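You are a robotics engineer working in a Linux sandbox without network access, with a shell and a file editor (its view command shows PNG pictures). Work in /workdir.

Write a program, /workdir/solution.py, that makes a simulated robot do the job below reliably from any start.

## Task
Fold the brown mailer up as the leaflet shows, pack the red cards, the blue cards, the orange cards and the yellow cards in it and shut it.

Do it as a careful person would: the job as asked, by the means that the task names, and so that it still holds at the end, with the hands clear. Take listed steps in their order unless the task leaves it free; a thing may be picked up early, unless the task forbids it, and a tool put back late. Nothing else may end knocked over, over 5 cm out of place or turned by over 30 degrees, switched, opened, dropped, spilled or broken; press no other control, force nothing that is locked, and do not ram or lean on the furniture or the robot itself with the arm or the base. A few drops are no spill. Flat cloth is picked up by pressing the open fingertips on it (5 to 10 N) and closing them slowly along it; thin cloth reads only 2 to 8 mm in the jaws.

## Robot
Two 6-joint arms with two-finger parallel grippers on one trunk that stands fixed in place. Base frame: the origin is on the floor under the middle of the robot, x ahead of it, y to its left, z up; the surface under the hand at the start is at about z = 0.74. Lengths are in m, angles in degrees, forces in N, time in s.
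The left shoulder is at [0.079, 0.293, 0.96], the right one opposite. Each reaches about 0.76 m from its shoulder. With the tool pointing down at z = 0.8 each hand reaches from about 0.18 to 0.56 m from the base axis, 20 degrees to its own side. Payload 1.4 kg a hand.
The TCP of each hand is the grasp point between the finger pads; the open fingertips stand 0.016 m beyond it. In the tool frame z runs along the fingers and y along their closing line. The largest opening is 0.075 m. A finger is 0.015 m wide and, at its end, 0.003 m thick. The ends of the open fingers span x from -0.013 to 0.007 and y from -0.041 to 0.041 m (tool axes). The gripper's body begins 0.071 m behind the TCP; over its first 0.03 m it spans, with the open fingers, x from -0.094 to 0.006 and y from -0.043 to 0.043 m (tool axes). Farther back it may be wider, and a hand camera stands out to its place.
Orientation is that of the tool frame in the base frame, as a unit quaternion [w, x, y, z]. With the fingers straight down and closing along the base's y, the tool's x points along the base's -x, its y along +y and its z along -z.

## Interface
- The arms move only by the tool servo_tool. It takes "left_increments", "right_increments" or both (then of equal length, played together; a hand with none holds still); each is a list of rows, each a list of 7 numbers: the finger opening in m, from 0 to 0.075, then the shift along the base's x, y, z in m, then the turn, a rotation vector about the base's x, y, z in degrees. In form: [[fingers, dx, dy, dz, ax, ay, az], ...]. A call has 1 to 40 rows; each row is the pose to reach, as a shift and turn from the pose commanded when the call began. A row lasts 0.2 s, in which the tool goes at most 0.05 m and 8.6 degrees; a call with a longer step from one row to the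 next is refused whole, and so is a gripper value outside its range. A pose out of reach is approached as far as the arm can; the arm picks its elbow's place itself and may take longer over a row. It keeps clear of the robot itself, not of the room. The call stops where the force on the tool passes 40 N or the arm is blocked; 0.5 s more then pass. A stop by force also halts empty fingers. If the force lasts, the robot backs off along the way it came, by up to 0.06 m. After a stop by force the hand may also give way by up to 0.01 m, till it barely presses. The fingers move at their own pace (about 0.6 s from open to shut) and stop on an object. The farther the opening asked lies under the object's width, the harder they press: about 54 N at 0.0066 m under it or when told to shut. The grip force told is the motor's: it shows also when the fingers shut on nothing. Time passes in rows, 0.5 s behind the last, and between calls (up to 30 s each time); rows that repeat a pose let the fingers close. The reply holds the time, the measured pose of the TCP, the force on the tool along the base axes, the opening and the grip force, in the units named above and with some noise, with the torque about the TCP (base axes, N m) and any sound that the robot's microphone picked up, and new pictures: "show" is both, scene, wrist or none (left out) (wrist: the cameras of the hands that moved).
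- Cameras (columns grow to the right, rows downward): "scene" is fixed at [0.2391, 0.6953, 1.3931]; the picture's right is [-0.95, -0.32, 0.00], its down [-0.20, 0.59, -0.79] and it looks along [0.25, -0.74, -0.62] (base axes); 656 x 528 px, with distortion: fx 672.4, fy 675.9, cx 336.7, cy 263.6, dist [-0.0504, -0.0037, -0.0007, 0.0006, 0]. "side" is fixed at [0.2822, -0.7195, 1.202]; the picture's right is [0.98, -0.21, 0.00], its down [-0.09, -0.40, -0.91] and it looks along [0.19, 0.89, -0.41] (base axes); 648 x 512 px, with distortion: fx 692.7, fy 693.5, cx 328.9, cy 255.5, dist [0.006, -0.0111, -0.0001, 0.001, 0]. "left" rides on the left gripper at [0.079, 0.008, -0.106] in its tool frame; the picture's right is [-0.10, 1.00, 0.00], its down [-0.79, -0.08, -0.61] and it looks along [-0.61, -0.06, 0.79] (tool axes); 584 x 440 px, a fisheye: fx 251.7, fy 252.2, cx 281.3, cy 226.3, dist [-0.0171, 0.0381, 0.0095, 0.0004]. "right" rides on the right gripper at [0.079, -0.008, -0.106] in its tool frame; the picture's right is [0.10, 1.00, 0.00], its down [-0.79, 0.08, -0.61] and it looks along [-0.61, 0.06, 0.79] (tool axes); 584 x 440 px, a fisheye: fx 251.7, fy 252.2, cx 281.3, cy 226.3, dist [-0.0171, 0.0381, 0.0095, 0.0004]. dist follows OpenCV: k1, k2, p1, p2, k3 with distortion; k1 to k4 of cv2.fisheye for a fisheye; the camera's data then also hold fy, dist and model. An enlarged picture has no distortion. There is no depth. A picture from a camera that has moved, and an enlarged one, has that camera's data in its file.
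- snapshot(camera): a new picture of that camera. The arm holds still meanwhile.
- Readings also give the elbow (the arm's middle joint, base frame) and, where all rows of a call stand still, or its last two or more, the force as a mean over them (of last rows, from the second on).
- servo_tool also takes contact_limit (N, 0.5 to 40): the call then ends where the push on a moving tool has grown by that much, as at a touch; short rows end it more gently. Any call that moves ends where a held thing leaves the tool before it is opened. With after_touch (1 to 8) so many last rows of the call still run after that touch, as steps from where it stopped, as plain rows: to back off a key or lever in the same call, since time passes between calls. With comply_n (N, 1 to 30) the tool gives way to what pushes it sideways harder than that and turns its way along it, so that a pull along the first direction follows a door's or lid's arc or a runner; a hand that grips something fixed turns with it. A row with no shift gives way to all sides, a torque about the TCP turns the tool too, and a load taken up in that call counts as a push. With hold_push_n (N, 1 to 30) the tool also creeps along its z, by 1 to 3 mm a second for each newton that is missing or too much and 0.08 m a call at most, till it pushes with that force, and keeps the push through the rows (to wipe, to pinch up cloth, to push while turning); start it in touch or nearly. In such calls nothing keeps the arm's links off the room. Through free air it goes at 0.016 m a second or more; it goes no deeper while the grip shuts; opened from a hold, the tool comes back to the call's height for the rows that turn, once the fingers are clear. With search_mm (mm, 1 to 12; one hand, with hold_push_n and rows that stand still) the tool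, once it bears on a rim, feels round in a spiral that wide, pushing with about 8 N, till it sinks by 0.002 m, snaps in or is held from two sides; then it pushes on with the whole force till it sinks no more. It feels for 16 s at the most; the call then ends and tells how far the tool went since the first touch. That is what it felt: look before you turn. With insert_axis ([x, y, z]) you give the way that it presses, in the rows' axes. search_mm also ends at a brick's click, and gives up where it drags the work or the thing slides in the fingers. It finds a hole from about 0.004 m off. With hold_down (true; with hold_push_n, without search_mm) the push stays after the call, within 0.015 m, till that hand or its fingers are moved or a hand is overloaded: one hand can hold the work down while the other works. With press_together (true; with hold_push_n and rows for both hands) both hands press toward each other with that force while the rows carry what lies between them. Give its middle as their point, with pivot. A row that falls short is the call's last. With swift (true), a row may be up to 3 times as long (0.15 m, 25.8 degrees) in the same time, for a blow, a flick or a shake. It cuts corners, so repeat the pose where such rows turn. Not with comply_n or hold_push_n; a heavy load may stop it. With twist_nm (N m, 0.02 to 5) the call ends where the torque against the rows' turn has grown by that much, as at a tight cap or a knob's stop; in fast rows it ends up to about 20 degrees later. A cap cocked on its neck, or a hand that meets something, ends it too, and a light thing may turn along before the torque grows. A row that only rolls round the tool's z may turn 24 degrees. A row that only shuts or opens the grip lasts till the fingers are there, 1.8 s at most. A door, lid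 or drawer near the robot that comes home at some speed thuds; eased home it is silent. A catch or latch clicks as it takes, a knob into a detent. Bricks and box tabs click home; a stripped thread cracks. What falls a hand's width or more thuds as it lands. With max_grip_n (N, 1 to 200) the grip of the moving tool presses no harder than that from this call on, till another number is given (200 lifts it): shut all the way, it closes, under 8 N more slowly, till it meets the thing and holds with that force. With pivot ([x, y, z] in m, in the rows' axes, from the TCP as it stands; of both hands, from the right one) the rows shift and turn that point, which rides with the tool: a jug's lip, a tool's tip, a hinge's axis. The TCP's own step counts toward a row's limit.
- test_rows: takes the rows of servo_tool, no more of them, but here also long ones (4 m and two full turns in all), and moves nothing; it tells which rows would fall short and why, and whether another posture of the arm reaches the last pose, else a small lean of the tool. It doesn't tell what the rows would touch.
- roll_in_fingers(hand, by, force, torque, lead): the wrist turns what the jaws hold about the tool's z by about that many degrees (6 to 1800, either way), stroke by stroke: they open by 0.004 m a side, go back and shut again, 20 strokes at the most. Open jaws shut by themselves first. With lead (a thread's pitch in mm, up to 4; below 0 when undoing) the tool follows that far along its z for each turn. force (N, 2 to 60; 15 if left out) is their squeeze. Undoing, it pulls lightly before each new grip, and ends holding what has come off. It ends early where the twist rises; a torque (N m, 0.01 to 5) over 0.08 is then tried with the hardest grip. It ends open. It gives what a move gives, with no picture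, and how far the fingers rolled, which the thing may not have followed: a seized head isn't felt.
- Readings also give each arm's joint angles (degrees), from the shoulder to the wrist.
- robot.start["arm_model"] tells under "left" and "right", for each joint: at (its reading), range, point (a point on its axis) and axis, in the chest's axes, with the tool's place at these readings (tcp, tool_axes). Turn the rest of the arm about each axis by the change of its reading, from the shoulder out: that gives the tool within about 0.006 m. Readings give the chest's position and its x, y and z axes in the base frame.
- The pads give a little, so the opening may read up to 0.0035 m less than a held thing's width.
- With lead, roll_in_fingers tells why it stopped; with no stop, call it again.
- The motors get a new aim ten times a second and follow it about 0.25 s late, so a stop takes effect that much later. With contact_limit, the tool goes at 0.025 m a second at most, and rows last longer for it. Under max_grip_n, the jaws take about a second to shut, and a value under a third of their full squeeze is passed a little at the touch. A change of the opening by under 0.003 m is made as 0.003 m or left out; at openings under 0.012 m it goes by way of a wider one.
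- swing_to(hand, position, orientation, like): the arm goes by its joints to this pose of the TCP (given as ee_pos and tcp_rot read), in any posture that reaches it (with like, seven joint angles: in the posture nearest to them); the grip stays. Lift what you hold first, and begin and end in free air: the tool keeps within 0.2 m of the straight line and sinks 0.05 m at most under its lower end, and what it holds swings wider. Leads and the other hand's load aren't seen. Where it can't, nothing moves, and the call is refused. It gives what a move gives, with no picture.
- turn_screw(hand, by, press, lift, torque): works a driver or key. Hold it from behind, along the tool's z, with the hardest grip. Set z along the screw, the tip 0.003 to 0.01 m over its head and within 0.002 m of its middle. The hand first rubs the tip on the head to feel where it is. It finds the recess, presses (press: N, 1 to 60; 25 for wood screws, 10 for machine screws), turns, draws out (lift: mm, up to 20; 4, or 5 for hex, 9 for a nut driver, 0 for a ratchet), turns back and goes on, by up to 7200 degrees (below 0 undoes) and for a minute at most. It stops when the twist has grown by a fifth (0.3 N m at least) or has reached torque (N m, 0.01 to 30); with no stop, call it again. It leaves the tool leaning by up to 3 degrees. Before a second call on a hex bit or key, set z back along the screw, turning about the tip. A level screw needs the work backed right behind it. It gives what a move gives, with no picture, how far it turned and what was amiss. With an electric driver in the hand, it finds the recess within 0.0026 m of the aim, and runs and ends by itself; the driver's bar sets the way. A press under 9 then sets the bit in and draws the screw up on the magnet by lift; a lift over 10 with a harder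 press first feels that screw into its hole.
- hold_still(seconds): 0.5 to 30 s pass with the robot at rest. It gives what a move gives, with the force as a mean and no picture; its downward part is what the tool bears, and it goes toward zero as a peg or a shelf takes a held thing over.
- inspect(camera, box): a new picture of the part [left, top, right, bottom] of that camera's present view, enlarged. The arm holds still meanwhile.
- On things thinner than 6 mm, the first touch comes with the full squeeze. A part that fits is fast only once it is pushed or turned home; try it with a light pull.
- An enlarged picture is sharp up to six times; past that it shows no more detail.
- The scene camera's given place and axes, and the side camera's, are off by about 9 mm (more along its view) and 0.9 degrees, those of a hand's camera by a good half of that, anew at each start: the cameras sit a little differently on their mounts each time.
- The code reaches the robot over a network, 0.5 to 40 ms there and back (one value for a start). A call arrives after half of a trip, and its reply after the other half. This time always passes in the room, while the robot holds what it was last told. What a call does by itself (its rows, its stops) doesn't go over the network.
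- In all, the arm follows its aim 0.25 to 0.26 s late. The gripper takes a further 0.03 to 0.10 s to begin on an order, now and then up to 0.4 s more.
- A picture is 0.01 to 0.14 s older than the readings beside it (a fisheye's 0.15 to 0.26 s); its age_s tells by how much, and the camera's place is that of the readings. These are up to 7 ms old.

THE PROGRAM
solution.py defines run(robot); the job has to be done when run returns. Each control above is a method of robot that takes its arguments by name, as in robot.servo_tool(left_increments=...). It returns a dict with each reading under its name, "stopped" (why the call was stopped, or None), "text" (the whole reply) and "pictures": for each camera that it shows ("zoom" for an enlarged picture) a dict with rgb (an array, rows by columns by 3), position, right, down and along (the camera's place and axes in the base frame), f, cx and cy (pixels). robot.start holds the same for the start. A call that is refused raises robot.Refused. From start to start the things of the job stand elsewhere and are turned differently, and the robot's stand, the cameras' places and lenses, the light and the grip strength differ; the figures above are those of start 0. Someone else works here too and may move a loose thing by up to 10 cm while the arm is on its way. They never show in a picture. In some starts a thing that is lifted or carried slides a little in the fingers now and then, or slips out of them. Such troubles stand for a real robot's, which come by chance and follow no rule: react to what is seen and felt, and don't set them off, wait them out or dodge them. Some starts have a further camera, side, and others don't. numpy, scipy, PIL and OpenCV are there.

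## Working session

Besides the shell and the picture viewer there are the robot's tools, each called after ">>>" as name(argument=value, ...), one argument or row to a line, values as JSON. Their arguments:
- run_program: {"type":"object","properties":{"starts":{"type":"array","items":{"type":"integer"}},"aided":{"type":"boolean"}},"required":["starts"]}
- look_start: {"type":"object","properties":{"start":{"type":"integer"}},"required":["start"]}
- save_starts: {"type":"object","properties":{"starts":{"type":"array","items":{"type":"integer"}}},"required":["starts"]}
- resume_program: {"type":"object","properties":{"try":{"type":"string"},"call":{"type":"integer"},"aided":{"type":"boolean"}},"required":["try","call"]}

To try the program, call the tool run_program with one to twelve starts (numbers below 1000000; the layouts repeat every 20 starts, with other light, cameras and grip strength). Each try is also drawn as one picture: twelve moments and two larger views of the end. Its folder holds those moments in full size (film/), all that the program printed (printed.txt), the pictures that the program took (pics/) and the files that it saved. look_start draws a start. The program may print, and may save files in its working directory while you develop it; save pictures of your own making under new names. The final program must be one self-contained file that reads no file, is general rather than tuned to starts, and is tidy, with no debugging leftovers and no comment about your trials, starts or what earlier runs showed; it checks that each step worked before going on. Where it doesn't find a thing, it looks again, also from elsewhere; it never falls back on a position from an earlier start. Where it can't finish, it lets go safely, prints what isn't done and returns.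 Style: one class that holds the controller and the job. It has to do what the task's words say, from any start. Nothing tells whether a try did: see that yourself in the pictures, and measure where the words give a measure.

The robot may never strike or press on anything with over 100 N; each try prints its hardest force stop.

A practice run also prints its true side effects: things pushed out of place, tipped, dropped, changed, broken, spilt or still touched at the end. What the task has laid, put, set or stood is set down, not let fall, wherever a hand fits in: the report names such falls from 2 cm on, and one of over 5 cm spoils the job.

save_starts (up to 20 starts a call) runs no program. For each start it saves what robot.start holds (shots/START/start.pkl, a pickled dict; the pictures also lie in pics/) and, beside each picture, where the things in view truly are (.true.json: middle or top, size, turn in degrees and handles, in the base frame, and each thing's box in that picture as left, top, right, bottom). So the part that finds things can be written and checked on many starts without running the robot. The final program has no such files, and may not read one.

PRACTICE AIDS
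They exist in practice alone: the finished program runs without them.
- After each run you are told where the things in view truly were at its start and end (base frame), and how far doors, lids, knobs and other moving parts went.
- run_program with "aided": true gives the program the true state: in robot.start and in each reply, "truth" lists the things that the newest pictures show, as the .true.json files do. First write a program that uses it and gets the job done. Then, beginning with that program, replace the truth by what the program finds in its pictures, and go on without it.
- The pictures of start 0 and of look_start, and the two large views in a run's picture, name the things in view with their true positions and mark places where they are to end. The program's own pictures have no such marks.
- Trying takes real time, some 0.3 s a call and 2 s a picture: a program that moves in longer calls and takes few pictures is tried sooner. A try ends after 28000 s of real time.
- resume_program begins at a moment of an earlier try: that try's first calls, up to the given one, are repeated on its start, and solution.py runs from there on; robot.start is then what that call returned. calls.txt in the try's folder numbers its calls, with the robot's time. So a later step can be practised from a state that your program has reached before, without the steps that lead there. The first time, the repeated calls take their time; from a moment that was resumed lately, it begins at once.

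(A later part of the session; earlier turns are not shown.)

```bash
cd /workdir && wc -l src/* && cat src/00_head* src/08_class* src/10_arm*
```

```text
   174 src/00_head.py
   269 src/05_vision.py
     8 src/08_class.py
   208 src/10_arm.py
   151 src/20_look.py
   243 src/25_pack.py
   635 src/30_fold.py
   158 src/90_dev.py
     1 src/cfg.json
    10 src/x1.txt
  1857 total
"""Folds a roll-end mailer, packs four packs of cards in it and shuts it.

Lengths are in mm and angles in degrees, except joint angles (radians). The mailer's frame has its
origin in the middle of the base panel, u toward the lid, v to the left and w up.
"""
import re
from collections import namedtuple
from contextlib import suppress
from functools import partial
from itertools import islice

import cv2
import numpy as np
from scipy.optimize import least_squares, minimize
from scipy.spatial.transform import Rotation

LEFT, RIGHT = 1, -1
HAND = {LEFT: 'left', RIGHT: 'right'}
JOINTS = [0, 1, 3, 4, 5, 6]
U, V, W = np.eye(3)

SERVO_GIVE = np.radians([0.72, 0.72, 0.72, 5.3, 5.3, 5.3])  # per N m
DRIVE_GIVE = np.radians([0.0, 0.04, 0.14, 0.5, 0.5, 0.5])  # per N m, unseen by the encoders
JOINT_LAG = np.radians([0.12, 0.3, 0.25, 0.2, 0.23, 0.14])  # from friction
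BACKLASH = np.radians([0.12, 0, 0, 0, 0, 0])
LINK_WEIGHT = 9.81 * np.array([0.2, 1.47, 0.98, 0.47, 0.40, 0.75])
TIP = np.array([-3.0, 0.0, 16.0])
CORNER = np.array([3.0, 0.0, 16.0])  # of the fingertip, on the camera's side
# Balls that hold the gripper's body and its camera: x, y, z in the tool's frame, and the radius.
BULK = np.array([(90, 0, -118, 18), (45, 0, -125, 8), (-44, 0, -105, 28), (-44, 0, -135, 28), (-88, 0, -66, 10),
                 (-3, 38, -85, 10), (-3, -38, -85, 10), (-78, 35, -88, 10), (-78, -35, -88, 10)], float)
JOINT_MARGIN = np.radians([6, 6, 20, 6, 6, 6])
HALF = 1.5  # half the card's thickness
COLOURS = 'red', 'blue', 'orange', 'yellow'
PACK = np.array([34, 22.5, 9])  # half of a pack's size
TILTS = 22, 30, 10, 37, 0, -12  # of the hand along a pack that it takes
DRAG_TILTS = (0, 25, 0), (0, 42, 0), (25, 25, 0), (20, 42, 0), (0, 25, 70), (-35, 20, 90), (-20, 44, 25), (35, 25, 0), (50, 30, 0)
# Each pack's place in the box, u and side, and how the hand rolls there to lean away from the nearer wall.
QUARTERS = dict(zip(COLOURS, [(30, LEFT, -16), (30, RIGHT, -16), (-26, LEFT, 11), (-26, RIGHT, 11)]))
PACKING_TILTS = 22, 28, 16  # of the hand, that keep it clear of the box's side walls
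REACHES = 16, 12, 8, 6, 4, 3, 2, 2  # pixels searched for an edge, round by round
OUTLINE = 0.55  # the evidence of an edge that shows only as card against table
TABLE = 740.0
CELL = 4.0
GRID = np.stack(np.meshgrid(np.arange(80, 880, CELL), np.arange(-520, 520, CELL), TABLE, indexing='ij'), -1)[:, :, 0]
WORKTOP = GRID[50:140, 50:190]
GREEN = -0.04, 0.11, 100  # how red, how yellow and how bright the table top is

# Where a hand looks at the flat blank from: x, y, height, and how it leans out, ahead and swings.
LOOKOUTS = [(360, 230, 130, 40, 10, 0), (400, 160, 110, 0, -25, -55), (290, 0, 130, -15, -15, -55),
            (290, -30, 160, 0, 42, 0), (290, 150, 160, -25, 42, 0), (360, 160, 110, 55, 42, 30),
            (330, 80, 110, 0, -25, 115), (480, 80, 160, -15, 5, 115), (380, 120, 140, 0, 20, 80),
            (440, 230, 110, -25, 42, 60), (440, 270, 170, 0, 15, 0), (300, 290, 170, 0, 5, 0)]

View = namedtuple('View', 'picture maps eye play')
Way = namedtuple('Way', 'pose grip push at', defaults=[np.zeros(3), TIP])
Fit = namedtuple('Fit', 'score box angles')
Panel = namedtuple('Panel', 'parent axis point outline')


def sin(a):
    return np.sin(np.radians(a))


def cos(a):
    return np.cos(np.radians(a))


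def unit(v):
    return np.asarray(v, float) / np.linalg.norm(v)


def rot(v):
    return cv2.Rodrigues(np.asarray(v, float))[0]


def turn(axis, angle):
    return rot(np.asarray(axis) * np.radians(angle))


def rotvec(R):
    return Rotation.from_matrix(R).as_rotvec()


def pose(R, p):
    T = np.eye(4)
    T[:3, :3], T[:3, 3] = R, p
    return T


def inv(T):
    return pose(T[:3, :3].T, -T[:3, :3].T @ T[:3, 3])


def hinge(axis, point, radians):
    R = rot(np.asarray(axis) * radians)
    return pose(R, point - R @ point)


def apply(T, P):
    return np.asarray(P, float) @ T[:3, :3].T + T[:3, 3]


def blend(A, B, t):
    R = rot(t * rotvec(B[:3, :3] @ A[:3, :3].T)) @ A[:3, :3]
    return pose(R, A[:3, 3] + t * (B[:3, 3] - A[:3, 3]))


def lean(side, out=0.0, ahead=0.0, swing=0.0):
    """Fingers down and camera toward the robot; the wrist then leans `out` to its side, the fingers
    point `ahead`, and the camera swings outward about the upright."""
    return turn(W, -side * swing) @ turn(U, -side * out) @ turn(V, 180 - ahead)


def inside(outline, P):
    x, y = P[:, 0, None], P[:, 1, None]
    a, b = outline, np.roll(outline, -1, 0)
    cross = (b[:, 0] - a[:, 0]) * (y - a[:, 1]) / (b[:, 1] - a[:, 1] + 1e-12) + a[:, 0]
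    return (((a[:, 1] > y) != (b[:, 1] > y)) & (x < cross)).sum(1) % 2 == 1


def finger_points(grip, which=(1, -1)):
    """Points on the fingers' faces, in the tool's frame."""
    h = np.r_[np.arange(0, 40, 1.0), np.arange(40, 79, 3.0)][:, None]
    back = np.interp(h, [0, 48, 60, 66], [-9, -50, -72, -92])
    x = back + (3.5 - back) * np.linspace(0, 1, 7)
    thick = np.interp(h, [0, 26, 65], [2.5, 7, 23])
    faces = [np.broadcast_arrays(x, k * (grip / 2 + t), TIP[2] - h) for k in which for t in (0, thick)]
    return np.concatenate([np.stack(f, -1).reshape(-1, 3) for f in faces])


def blank_panels():
    panels = {}

    def add(name, parent, axis, point, outline):
        panels[name] = Panel(parent, axis, np.array(point, float), np.array(outline, float))

    def mirror(points):
        return [(u, -v) for u, v in points][::-1]

    notch = [(-121.7 + 11 * cos(a), 11 * sin(a)) for a in np.linspace(90, -90, 7)]
    corner = [(278 + 20 * cos(a), 57 + 20 * sin(a)) for a in np.linspace(0, 90, 5)] + [(246.6, 77)]
    ear = [(67.3, 90), (120, 90), (117, 126), (104, 148.7), (71, 148.7), (67.3, 145)]
    half = [(61.2, 158.1), (58.5, 213.2), (46, 213.2), (43.5, 216.6), (24, 216.6), (21.5, 213.2)]
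    wing = [(124, 82), (240, 82), (224, 130), (177, 130), (160, 122.3), (143, 111), (131, 98)]
    add('base', None, V, (0, 0, 0), [(-64, -93.3), (64, -93.3), (64, 93.3), (-64, 93.3)])
    add('front', 'base', V, (-64, 0, 0), [(-64, -90), (-64, 90), (-121.7, 90)] + notch + [(-121.7, -90)])
    add('back', 'base', -V, (64, 0, 0), [(64, -90), (122.3, -90), (122.3, 90), (64, 90)])
    add('lid', 'back', -V, (122.3, 0, 0), [(122.3, -82), (246.6, -82), (246.6, 82), (122.3, 82)])
    add('flap', 'lid', -V, (246.6, 0, 0), mirror(corner) + corner)
    for s in HAND:
        for name, parent, v, outline in (
                ('back ear', 'back', 90, ear),
                ('front ear', 'front', 90, [(-u, v) for u, v in ear][::-1]),
                ('outer', 'base', 93.3, [(-65.5, 93.3), (65.5, 93.3), (65.5, 151.3), (-65.5, 151.3)]),
                ('top', ('outer', s), 151.3, [(-61.5, 151.3), (61.5, 151.3), (61.2, 158.1), (-61.2, 158.1)]),
                ('inner', ('top', s), 158.1, half + [(-u, v) for u, v in half][::-1]),
                ('wing', 'lid', 82, wing)):
            add((name, s), parent, s * U, (0, s * v, 0), outline if s > 0 else mirror(outline))
    return panels


PANELS = blank_panels()
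BUILT = {**dict.fromkeys(list(PANELS)[1:], 90.0), 'lid': -72.0}


def panel_poses(angles):
    """Where each panel's flat coordinates lie in the mailer's frame, for these crease angles."""
    poses = {None: np.eye(4)}
    for name, p in PANELS.items():
        poses[name] = poses[p.parent] @ hinge(p.axis, p.point, np.radians(angles.get(name, 0)))
    return poses


class Setback(Exception):
    """A step did not work and trying again did not help."""


class Stopped(Setback):
    """A move ended before its last way point."""


class MailerPacker:
    def __init__(self, robot):
        self.robot = robot
        self.reading = robot.start
        self.arm = {s: self.load_arm(s) for s in HAND}
        self.mount = {s: inv(self.read_pose(s)) @ camera_pose(self.reading['pictures'][HAND[s]]) for s in HAND}
        self.trim = {s: np.zeros(12) for s in HAND}
        self.stand = np.eye(4)
        self.aim = {s: self.read_pose(s) for s in HAND}
        self.goal = {s: Way(self.tool(s), 1000 * self.reading[HAND[s] + '_grip_width'], np.zeros(3)) for s in HAND}
        self.drive = {s: (self.joints(s), np.zeros(6)) for s in HAND}
        self.box = np.eye(4)
        self.angles = {}
        self.last_fit = Fit(0.7, self.box, {})
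        self.locked = {}
        self.packs = {}
        self.packed = {}
        self.drags = []
        self.heard = []

    # ---- Kinematics ----

    def load_arm(self, s):
        start = self.robot.start
        model = start['arm_model'][HAND[s]]
        chest = pose(np.array(start['chest axes']).T, 1000 * np.array(start['chest position']))
        axes = Rotation.from_matrix(np.array(model['tool_axes']).T).as_matrix()
        return dict(at=np.radians(model['at'])[JOINTS], range=np.radians(model['range'])[JOINTS],
                    point=apply(chest, 1000 * np.array(model['point'])[JOINTS]),
                    axis=np.array([unit(model['axis'][i]) for i in JOINTS]) @ chest[:3, :3].T,
                    tool=chest @ pose(axes, 1000 * np.array(model['tcp'])))

    def chain(self, s, q):
        """The tool's pose, and a point on and the axis of each joint."""
        arm, T, points, axes = self.arm[s], np.eye(4), [], []
        for point, axis, angle in zip(arm['point'], arm['axis'], q - arm['at']):
            points.append(T[:3, :3] @ point + T[:3, 3])
            axes.append(T[:3, :3] @ axis)
            T = T @ hinge(axis, point, angle)
        return T @ arm['tool'], np.array(points), np.array(axes)

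    def solve(self, s, target, q):
        """The joint angles near q that put the tool at the target, and whether they do."""
        q = np.array(q, float)
        for _ in range(50):
            T, points, axes = self.chain(s, q)
            error = np.r_[(target[:3, 3] - T[:3, 3]) / 1000, rotvec(target[:3, :3] @ T[:3, :3].T)]
            if np.abs(error).max() < 2e-5:
                break
            J = np.vstack([np.cross(axes, T[:3, 3] - points).T / 1000, axes.T])
            step = np.linalg.solve(J.T @ J + 1e-5 * np.eye(6), J.T @ error)
            q += step * min(1, 0.4 / np.abs(step).max())
        return q, np.abs(error).max() < 1e-3

    def weight_torque(self, s, q):
        T, P, axes = self.chain(s, q)
        centres = np.array([P[1], *(P[1:5] + P[2:6]) / 2, apply(T, [-35, 0, -100])])
        arms = np.array([LINK_WEIGHT[i:] @ (centres[i:] - P[i]) for i in range(6)]) / 1000
        return axes[:, 1] * arms[:, 0] - axes[:, 0] * arms[:, 1]

    def slack(self, s, q):
        """How far the joints truly lie from their readings."""
        return np.radians(self.trim[s][:6]) + DRIVE_GIVE * self.weight_torque(s, q)

    def read_pose(self, s):
        w, x, y, z = self.reading[HAND[s] + '_tcp_rot']
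        return pose(Rotation.from_quat([x, y, z, w]).as_matrix(), 1000 * np.array(self.reading[HAND[s] + '_ee_pos']))

    def joints(self, s):
        return self.solve(s, self.read_pose(s), np.radians(self.reading[HAND[s] + '_joint angles'])[JOINTS])[0]

    def tool(self, s):
        q = self.joints(s)
        return self.stand @ self.chain(s, q + self.slack(s, q))[0]

    def tip(self, s, point=TIP):
        return apply(inv(self.box) @ self.tool(s), point)

    def load(self, s):
        """The force with which the fingertips push, from how far the joints trail their aims."""
        q = self.joints(s)
        T, points, axes = self.chain(s, q)
        levers = np.cross(axes, apply(T, TIP) - points) / 1000
        weights = 1 / np.array([3, 3, 3, 1, 1, 1])
        torque = (self.solve(s, self.aim[s], q)[0] - self.drive[s][1] - q) / SERVO_GIVE
        return self.box[:3, :3].T @ np.linalg.lstsq(levers * weights[:, None], torque * weights, rcond=None)[0]

    def opening(self, s):
        return 1000 * self.reading[HAND[s] + '_grip_width']

    # ---- Motion ----

    def way(self, place, R, grip=0.0, point=TIP, push=(0, 0, 0)):
        """The tool's `point` at a place in the mailer's frame, pushing with a force in N."""
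        return Way(self.box @ pose(R, place - R @ point), grip, self.box[:3, :3] @ push)

    def shifted(self, way, shift=(0, 0, 0), grip=None, push=(0, 0, 0)):
        R = self.box[:3, :3]
        return Way(pose(way.pose[:3, :3], way.pose[:3, 3] + R @ shift), way.grip if grip is None else grip, R @ push, way.at)

    def command(self, s, way, q):
        """The pose to ask for so that the soft arm reaches the way point and pushes as it says."""
        q, _ = self.solve(s, inv(self.stand) @ way.pose, q)
        T, points, axes = self.chain(s, q)
        torque = np.cross(axes, apply(T, way.at) - points) @ way.push / 1000
        wanted = q - self.slack(s, q) + (SERVO_GIVE + DRIVE_GIVE) * torque
        last, lead = self.drive[s]
        self.drive[s] = wanted, np.clip(lead + 2 * (wanted - last), -JOINT_LAG, JOINT_LAG)
        return self.chain(s, sum(self.drive[s]))[0], q

    def move(self, paths, speed=120.0, rest=0, **options):
        """Runs the hands' way points side by side at a speed in mm/s."""
        paths = {s: [self.goal[s]] + (p if isinstance(p, list) else [p]) for s, p in paths.items()}
        rows = {s: [] for s in paths}
        q = {s: self.joints(s) for s in paths}
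        for i in range(1, max(map(len, paths.values()))):
            legs = {s: (p[min(i - 1, len(p) - 1)], p[min(i, len(p) - 1)]) for s, p in paths.items()}
            count = max(self.row_count(a, b, speed) for a, b in legs.values())
            for s, (a, b) in legs.items():
                for t in np.arange(1, count + 1) / count:
                    way = Way(blend(a.pose, b.pose, t), *(x + t * (y - x) for x, y in zip(a[1:], b[1:])))
                    aim, q[s] = self.command(s, way, q[s])
                    rows[s].append((aim, way.grip))
        for s in paths:
            rows[s] += rows[s][-1:] * rest
            self.goal[s] = paths[s][-1]
        self.play(rows, options)

    def lag(self, s):
        return self.place(self.goal[s]) - self.tip(s)

    def settle(self, s, within=1.0):
        """Takes out what the hand lies off its way point, unless something holds it off. Gives what is left."""
        for _ in range(4):
            before, asked = self.lag(s), self.aim[s]
            if not within < np.linalg.norm(before) < 20:
                break
            self.drive[s] = self.joints(s), self.drive[s][1]
            self.aim[s] = reached = self.chain(s, sum(self.drive[s]))[0]
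            self.move({s: self.goal[s]}, rest=1)
            self.note('settle', np.linalg.norm(before), np.linalg.norm(self.lag(s))) if np.linalg.norm(before) > 2 else 0
            within *= 1.25
            if np.linalg.norm(before) > 4 and abs(self.lag(s) @ before / (before @ before) - 1) < 0.1:
                self.aim[s] = asked @ inv(reached) @ self.aim[s]
                break
        return np.linalg.norm(self.lag(s))

    def catch_up(self, *hands):
        """Pulls harder for as long as hands that draw something along trail their way points."""
        for _ in range(5):
            lags = {s: self.box[:3, :3] @ self.lag(s) * (1, 1, 0) for s in hands}
            if max(map(np.linalg.norm, lags.values())) < 4:
                break
            self.move({s: self.goal[s]._replace(push=self.goal[s].push + 0.14 * np.clip(lag, -15, 15)) for s, lag in lags.items()}, speed=30, rest=1)

    @staticmethod
    def row_count(a, b, speed):
        shift = np.linalg.norm(b.pose[:3, 3] - a.pose[:3, 3]) + 2 * np.linalg.norm(b.push - a.push)
        angle = np.degrees(np.linalg.norm(rotvec(b.pose[:3, :3] @ a.pose[:3, :3].T)))
        return max(1, int(np.ceil(max(5 * shift / speed, angle / min(7, speed / 8), 1.5 * abs(b.grip - a.grip) / speed))))

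    def play(self, rows, options):
        first = 45
        while any(rows.values()):
            rows, increments = self.limit_steps(rows, first), {}
            for s, path in rows.items():
                start, part = self.aim[s], path[:40]
                increments[HAND[s] + '_increments'] = [
                    np.r_[np.clip(grip, 0, 75) / 1000, (T[:3, 3] - start[:3, 3]) / 1000,
                          np.degrees(rotvec(T[:3, :3] @ start[:3, :3].T))].tolist() for T, grip in part]
                self.aim[s] = part[-1][0]
            self.reading = self.robot.servo_tool(**increments, **options)
            text, done = self.reading['text'], 40
            self.heard += re.findall('click', text)
            if self.reading['stopped']:
                idle = {s: self.aim[s] for s in HAND if s not in rows}
                self.aim = {s: self.read_pose(s) for s in HAND}
                slip = re.search(r'row (\d+).*left the tool', text)
                if not slip:
                    self.goal = {s: Way(self.tool(s), self.goal[s].grip, np.zeros(3)) for s in HAND}
                    raise Stopped(self.reading['stopped'])
                done = max(1, int(slip[1])) - 1
                rows.update({s: [(T, self.goal[s].grip)] * len(rows[-s]) for s, T in idle.items()})
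            elif 'short by' in text:
                self.aim.update({s: self.read_pose(s) for s in rows if re.search(rf'{HAND[s]} hand out of reach.*\b{len(part)} \(', text)})
            rows, first = {s: path[done:] for s, path in rows.items()}, 45 if done == 40 else 8

    def limit_steps(self, rows, longest):
        """Splits the rows that are longer than the robot takes, and the first into steps of that length."""
        last, split = {s: self.aim[s] for s in rows}, {s: [] for s in rows}
        for row in zip(*rows.values()):
            steps = [inv(last[s]) @ T for s, (T, _) in zip(rows, row)]
            count = int(max(max(np.linalg.norm(D[:3, 3]) / longest, np.linalg.norm(rotvec(D[:3, :3])) / 0.14) for D in steps)) + 1
            for s, (T, grip) in zip(rows, row):
                split[s] += [(blend(last[s], T, (i + 1) / count), grip) for i in range(count)]
                last[s] = T
            longest = 45
        return split

    def against(self, angles, panel, spot, R, grip=0.0, finger=(1, -1), gap=0.0):
        """The way point with the fingertip behind a spot of a panel's outer face, as deep as lets the
        finger just touch the panel."""
        T = panel_poses(angles)[panel]
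        point = TIP + V * np.mean(finger) * grip / 2
        points = (finger_points(grip, finger) - point) @ R.T @ T[:3, :3] + [*spot, 0]
        depth = points[inside(PANELS[panel].outline, points), 2].max(initial=0)
        return self.way(apply(T, [*spot, -HALF - depth - gap]), R, grip, point)
```

```bash
cd /workdir && cat src/25_pack*
```

```text
    # ---- Packs ----

    def obstacles(self, but):
        """Maps of how high things stand within reach of a finger and of the hand's bulk, without one pack."""
        things = panel_corners(self.box, self.angles) + [pack_corners(T) for colour, T in self.packs.items() if colour != but]
        heights = np.max([self.ground] + [footprint([P]) * (P[:, 2].max() - TABLE) for P in things], 0)
        return [TABLE + cv2.dilate(heights, cv2.getStructuringElement(cv2.MORPH_ELLIPSE, (n, n))) for n in (3, 13)]

    def passable(self, s, ways, obstacles):
        """Whether the arm can go through the way points with its hand clear of things."""
        poses = [blend(a.pose, b.pose, t) for a, b in zip([self.goal[s]] + ways, ways) for t in (1 / 3, 2 / 3, 1)]
        fingers = finger_points(ways[-1].grip)[::3]
        for T in poses[::-1]:
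            F, B = apply(T, fingers), apply(T, BULK[:, :3])
            if (F[:, 2] < on_map(obstacles[0], F)).any() or (B[:, 2] - BULK[:, 3] < on_map(obstacles[1], B) + 5).any():
                return False
        q, (low, high) = self.joints(s), self.arm[s]['range'].T
        for T in poses:
            q, reached = self.solve(s, T, q)
            if not reached or (np.minimum(q - low, high - q) < JOINT_MARGIN).any():
                return False
        return True

    def side_of(self, T):
        return LEFT if T[1, 3] > self.station[1, 3] else RIGHT

    def grasp(self, s, T, tilt, grip=59.0):
        """The way point with the fingers astride a pack, leaning along it."""
        R = T[:3, :3] @ lean(s, 0, tilt)
        return Way(pose(R, apply(T, 3 * W) - R @ (TIP - 6 * W)), grip, np.zeros(3))

    def reach(self, s, T, tilt):
        grasp = self.grasp(s, T, tilt)
        return self.route(s, self.shifted(grasp, 26 * W), 150) + [grasp]

    def grasps(self, T, tilts, obstacles):
        """The hands, the pack's poses (it is the same after half a turn) and the tilts that would do."""
        for s in (self.side_of(T), -self.side_of(T)):
            for tilt in tilts:
                for held in sorted((T, nudged(T, 180 * np.r_[0, 0, 0, W])), key=lambda T: -T[0, 0] + s * T[1, 0]):
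                    if self.passable(s, self.reach(s, held, tilt), obstacles):
                        yield s, held, tilt

    def busy(self):
        """Where the blank and the hands need the table while the mailer is folded."""
        x, y = self.near[:2, 3]
        zones = (200, 468, -228, 228), (360, 420, -262, 262), (200, 515, -158, 158), (200, x + 325, -155, 0), (200, 800, -120, 120)
        sweep = [P for t in np.linspace(0, 1, 5) for P in panel_corners(blend(self.box, self.station, t), self.angles)]
        return footprint([[(a, y + b) for a in zone[:2] for b in zone[2:]] for zone in zones] + sweep) > 0

    def spots(self, s, taken, toward):
        """Poses for a pack on the free table: near a point, and turned so that the hand can lean outward."""
        free = grown(self.table, -4) & ~grown(taken | (self.ground > 0), 6) & (GRID[..., 0] > 360)
        outline = PACK * [(x, y, 0) for x in np.linspace(-1, 1, 7) for y in np.linspace(-1, 1, 5)]
        places, found = GRID[::2, ::2][free[::2, ::2]] + PACK[2] * W, []
        for swing in range(-30, 91, 15):
            R = turn(W, -s * swing)
            fit = places[on_map(free, places[:, None] + outline @ R.T).all(1)]
            cost = np.linalg.norm(fit[:, :2] - toward, axis=1) + 0.3 * abs(swing) + np.maximum(0, fit[:, 0] - 580 + abs(swing))
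            found += [(cost[i], pose(R, fit[i])) for i in np.argsort(cost)[:150:6]]
        return [P for _, P in sorted(found, key=lambda spot: spot[0])]

    def pick(self, colour, s, held, tilt):
        """Tells whether the pack was still there and is now in the fingers."""
        self.make_room(s)
        *ways, above, _ = self.reach(s, held, tilt)
        self.move({s: ways + [self.raised(above, 62)]}, speed=160, rest=1)
        if not self.find_packs([self.view(s)], [colour], 40):
            return False
        T = self.packs[colour]
        T = T if T[:3, 0] @ held[:3, 0] > 0 else nudged(T, 180 * np.r_[0, 0, 0, W])
        self.note('pick', colour, s, tilt, (T - held)[:2, 3])
        obstacles = self.obstacles(colour)
        grasps = [self.grasp(s, T, tilt, grip) for grip in (74, 66, 59)]
        clear = [way for way in grasps if self.passable(s, [self.shifted(way, 18 * W), way], obstacles)]
        if not clear and np.linalg.norm(apply(T, 30 * U) - apply(held, 30 * U)) > 12:
            return False
        grasp = (clear + grasps[-1:])[0]
        self.move({s: [self.goal[s]._replace(grip=grasp.grip), self.shifted(grasp, 18 * W)]}, speed=80, rest=1)
        self.settle(s, 2)
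        self.move({s: grasp}, speed=50, rest=1)
        self.settle(s, 2.5)
        self.note('grasp', grasp.grip, self.lag(s))
        if self.lag(s)[2] > -9:
            self.move({s: grasp._replace(grip=0)}, speed=400, rest=6, max_grip_n=12)
        if self.holds_pack(s):
            self.move({s: self.shifted(self.goal[s], 26 * W)}, speed=60)
            return True
        on_edge, above = 12 < self.opening(s) < 24, self.shifted(grasp, 30 * W)
        self.move({s: [grasp] * 4 + [above]}, speed=100, max_grip_n=200)
        if on_edge:
            self.move({s: above._replace(pose=nudged(above.pose, [0, -s * (grasp.grip / 2 + 16), 0, 0, 0, 0]))}, speed=40, rest=2)
        return False

    def holds_pack(self, s):
        self.note('opening', self.opening(s))
        return 38 < self.opening(s) < 52

    def set_down(self, s, carry, down):
        """Carries a pack through the way points and lays it down unless it has left the fingers. If something
        is in its way, lays it back where it was; tells whether nothing was."""
        start = self.goal[s]
        self.move({s: carry}, speed=100, rest=1)
        free = self.settle(s) < 12
        if not free:
            self.move({s: carry[::-1] + [start]}, speed=100, rest=1)
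            down = [self.shifted(start, -26 * W)]
        if self.holds_pack(s):
            self.move({s: down + [self.shifted(down[-1], push=-1.5 * W)]}, speed=40, rest=1)
        self.let_go(s)
        return free

    def let_go(self, s):
        free = self.shifted(self.goal[s], grip=52)
        self.move({s: free}, speed=400, rest=3, max_grip_n=200)
        self.move({s: free._replace(pose=free.pose @ pose(np.eye(3), -70 * W))}, speed=70)

    def shift_pack(self, colour, taken, toward):
        """Moves a pack off the taken part of the table, toward a point. Tells whether there was a way."""
        obstacles = self.obstacles(colour)
        taken = taken | covered([T for name, T in self.packs.items() if name != colour], 8)
        grasps = list(islice(self.grasps(self.packs[colour], TILTS, obstacles), 3))
        for s, held, tilt in grasps:
            reach = self.reach(s, held, tilt)
            for spot in self.spots(s, taken, toward):
                down = self.grasp(s, spot, tilt)
                if self.passable(s, reach + [reach[-2], self.shifted(down, 26 * W), down], obstacles):
                    self.note('shift', colour, held[:2, 3], spot[:2, 3], np.degrees(rotvec(spot[:3, :3])[2]))
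                    carry = [self.shifted(down, rise * W, 0) for rise in (26, 10)]
                    if self.pick(colour, s, held, tilt) and self.set_down(s, carry, [down._replace(grip=0)]):
                        self.packs[colour] = spot
                    return True
        return not grasps and self.drag_pack(colour, obstacles)

    def drag_pack(self, colour, obstacles):
        """Draws a pack that no hand can grasp into the open with a fingertip. Tells whether there was a way."""
        def distance(P):
            return np.linalg.norm(P[:2, 3] - self.handy(s))

        T = self.packs[colour]
        s, here, inland = self.side_of(T), covered([T], 8), grown(self.table, -12)
        goals = [nudged(T, [*far * turn(W, a)[0], 0, 0, 0]) for far in range(30, 210, 25) for a in range(0, 360, 10)]
        for goal in sorted(goals, key=distance)[:120]:
            track = footprint([np.r_[pack_corners(T), pack_corners(goal)]]) > here
            if (obstacles[0][track] > TABLE).any() or not inland[covered([goal])].all():
                continue
            if distance(goal) > distance(T) - 40 and not any(self.grasps(goal, TILTS, obstacles)):
                continue
            for tilt in sorted(DRAG_TILTS, key=lambda tilt: self.drags.count((colour, tilt)) // 2):
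                R = lean(s, *tilt)
                on, there = (Way(pose(R, apply(P, PACK[2] * W) - R @ TIP), 0, np.zeros(3)) for P in (T, goal))
                if self.passable(s, self.route(s, self.shifted(on, 10 * W), 150) + [self.shifted(there, 10 * W)], obstacles):
                    self.note('drag', colour, T[:2, 3], goal[:2, 3], tilt)
                    self.make_room(s)
                    self.drag(s, on, there, 6, 150)
                    self.drags.append((colour, tilt))
                    self.packs[colour] = goal
                    return True
        return False

    def drag(self, s, on, there, force, height):
        """Comes from a height, presses a fingertip on a pack and draws it along."""
        press = -force * W
        pull = press + 0.4 * force * unit((there.pose - on.pose)[:3, 3])
        self.move({s: self.route(s, self.shifted(on, 12 * W), height)}, speed=140, rest=1)
        self.settle(s, 3)
        self.move({s: [on, on._replace(push=press), on._replace(push=pull), there._replace(push=pull)]}, speed=50, rest=1)
        self.catch_up(s)
        self.move({s: [there._replace(push=press), there, there, self.shifted(there, 30 * W)]}, speed=50)

    def handy(self, s):
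        """Where a hand picks up best."""
        return 430, self.station[1, 3] + s * 200

    def lying_on(self, taken):
        """The packs that lie on a part of the table, the farthest first."""
        found = [colour for colour, T in self.packs.items() if (covered([T]) & grown(taken, -4)).any()]
        return sorted(found, key=lambda colour: -self.packs[colour][0, 3])

    def evict(self, taken, but=()):
        """Moves one of the packs off a part of the table. Tells whether there was a way."""
        return any(self.shift_pack(colour, taken, self.packs[colour][:2, 3]) for colour in self.lying_on(taken) if colour not in but)

    def clear_table(self):
        """Moves the packs that lie in the way of the folding; where there is no room, first their neighbours."""
        for _ in range(10):
            busy = self.busy()
            crowding = self.lying_on(busy)
            movable = (self.packs[colour] for colour in crowding if any(self.grasps(self.packs[colour], TILTS, self.obstacles(colour))))
            wanted = (spot for T in movable for spot in self.spots(self.side_of(T), busy, T[:2, 3])[:40])
            if not (self.evict(busy) or any(self.evict(busy | covered([spot], 10), crowding) for spot in wanted)):
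                self.note('left crowding', list(crowding)) if crowding else 0
                return
            self.look()

    def look_inside(self):
        """Finds the packs in the box from above it."""
        s = LEFT if self.box[1, 3] > 0 else RIGHT
        self.make_room(s)
        self.move({s: self.route(s, self.way((-95, 0, 215), lean(s, 0, 16, 25), 75, self.mount[s][:3, 3]), 115)}, rest=1)
        view, floor = self.view(s), footprint(panel_corners(self.box, {})[:1]) > 0
        self.log('inside', ([(view.picture, view.eye, view.play)], self.box, dict(self.angles), ()))
        for colour in COLOURS:
            T = None if MOCK else find_pack([view], colour, floor)
            if T is not None and on_map(floor, T[:3, 3]):
                self.packed[colour] = inv(self.box) @ T
                self.packs.pop(colour, None)
        self.park(*HAND)
        self.note('inside', *[(c, T[:2, 3].round().tolist(), round(np.degrees(np.arctan(-T[0, 0] / T[1, 0])))) for c, T in self.packed.items()])

    def pack(self, colour):
        """Lays a pack in its quarter of the box. Tells whether a hand could get at it."""
        u, side, roll = QUARTERS[colour]
        for s, held, tilt in self.grasps(self.packs[colour], PACKING_TILTS, self.obstacles(colour)):
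            def at(u, v, rise, roll=roll):
                T = pose(turn(V, roll) @ turn(W, -s * 90), [u, v, HALF + PACK[2] * cos(roll) + PACK[1] * sin(abs(roll)) + rise])
                return self.grasp(s, self.box @ T, tilt, 0)

            carry = [at(0, s * 200, 26, 0), at(0, s * 165, 74, 0), at(u / 2, side * 41, 70), at(u, side * 41, 24)]
            if self.pick(colour, s, held, tilt) and self.set_down(s, carry, [at(u, side * 41, 4), at(u, side * 33, 0)]):
                self.look()
                self.look_inside()
                if MOCK: self.packed[colour] = pose(np.eye(3), [u + 11, side * 50, 10.5]); self.packs.pop(colour)
            else:
                self.look()
            return True
        return False

    def tidy(self):
        """Draws packs to their places in the box if they lie in the way of the next, the wings or the flap."""
        for colour, T in list(self.packed.items()):
            u, s, roll = QUARTERS[colour]
            if abs(T[0, 3] - u - 2) > 9 or abs(s * T[1, 3] - 34) > 10:
                self.note('tidy', colour)
                R = turn(V, roll) @ lean(s, 0, 26, 90)
                on, there = (self.way([*spot, HALF + 2 * PACK[2]], R, 0, CORNER) for spot in (T[:2, 3], (u, s * 35)))
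                self.hold_side(-s)
                self.drag(s, on, there, 4, 115)
                self.move({-s: self.wall_grip(-s, 25, 30)}, speed=80, rest=2)
                self.look()
                self.look_inside()
                if MOCK: self.packed[colour] = pose(np.eye(3), [u, s * 35, 10.5])
```

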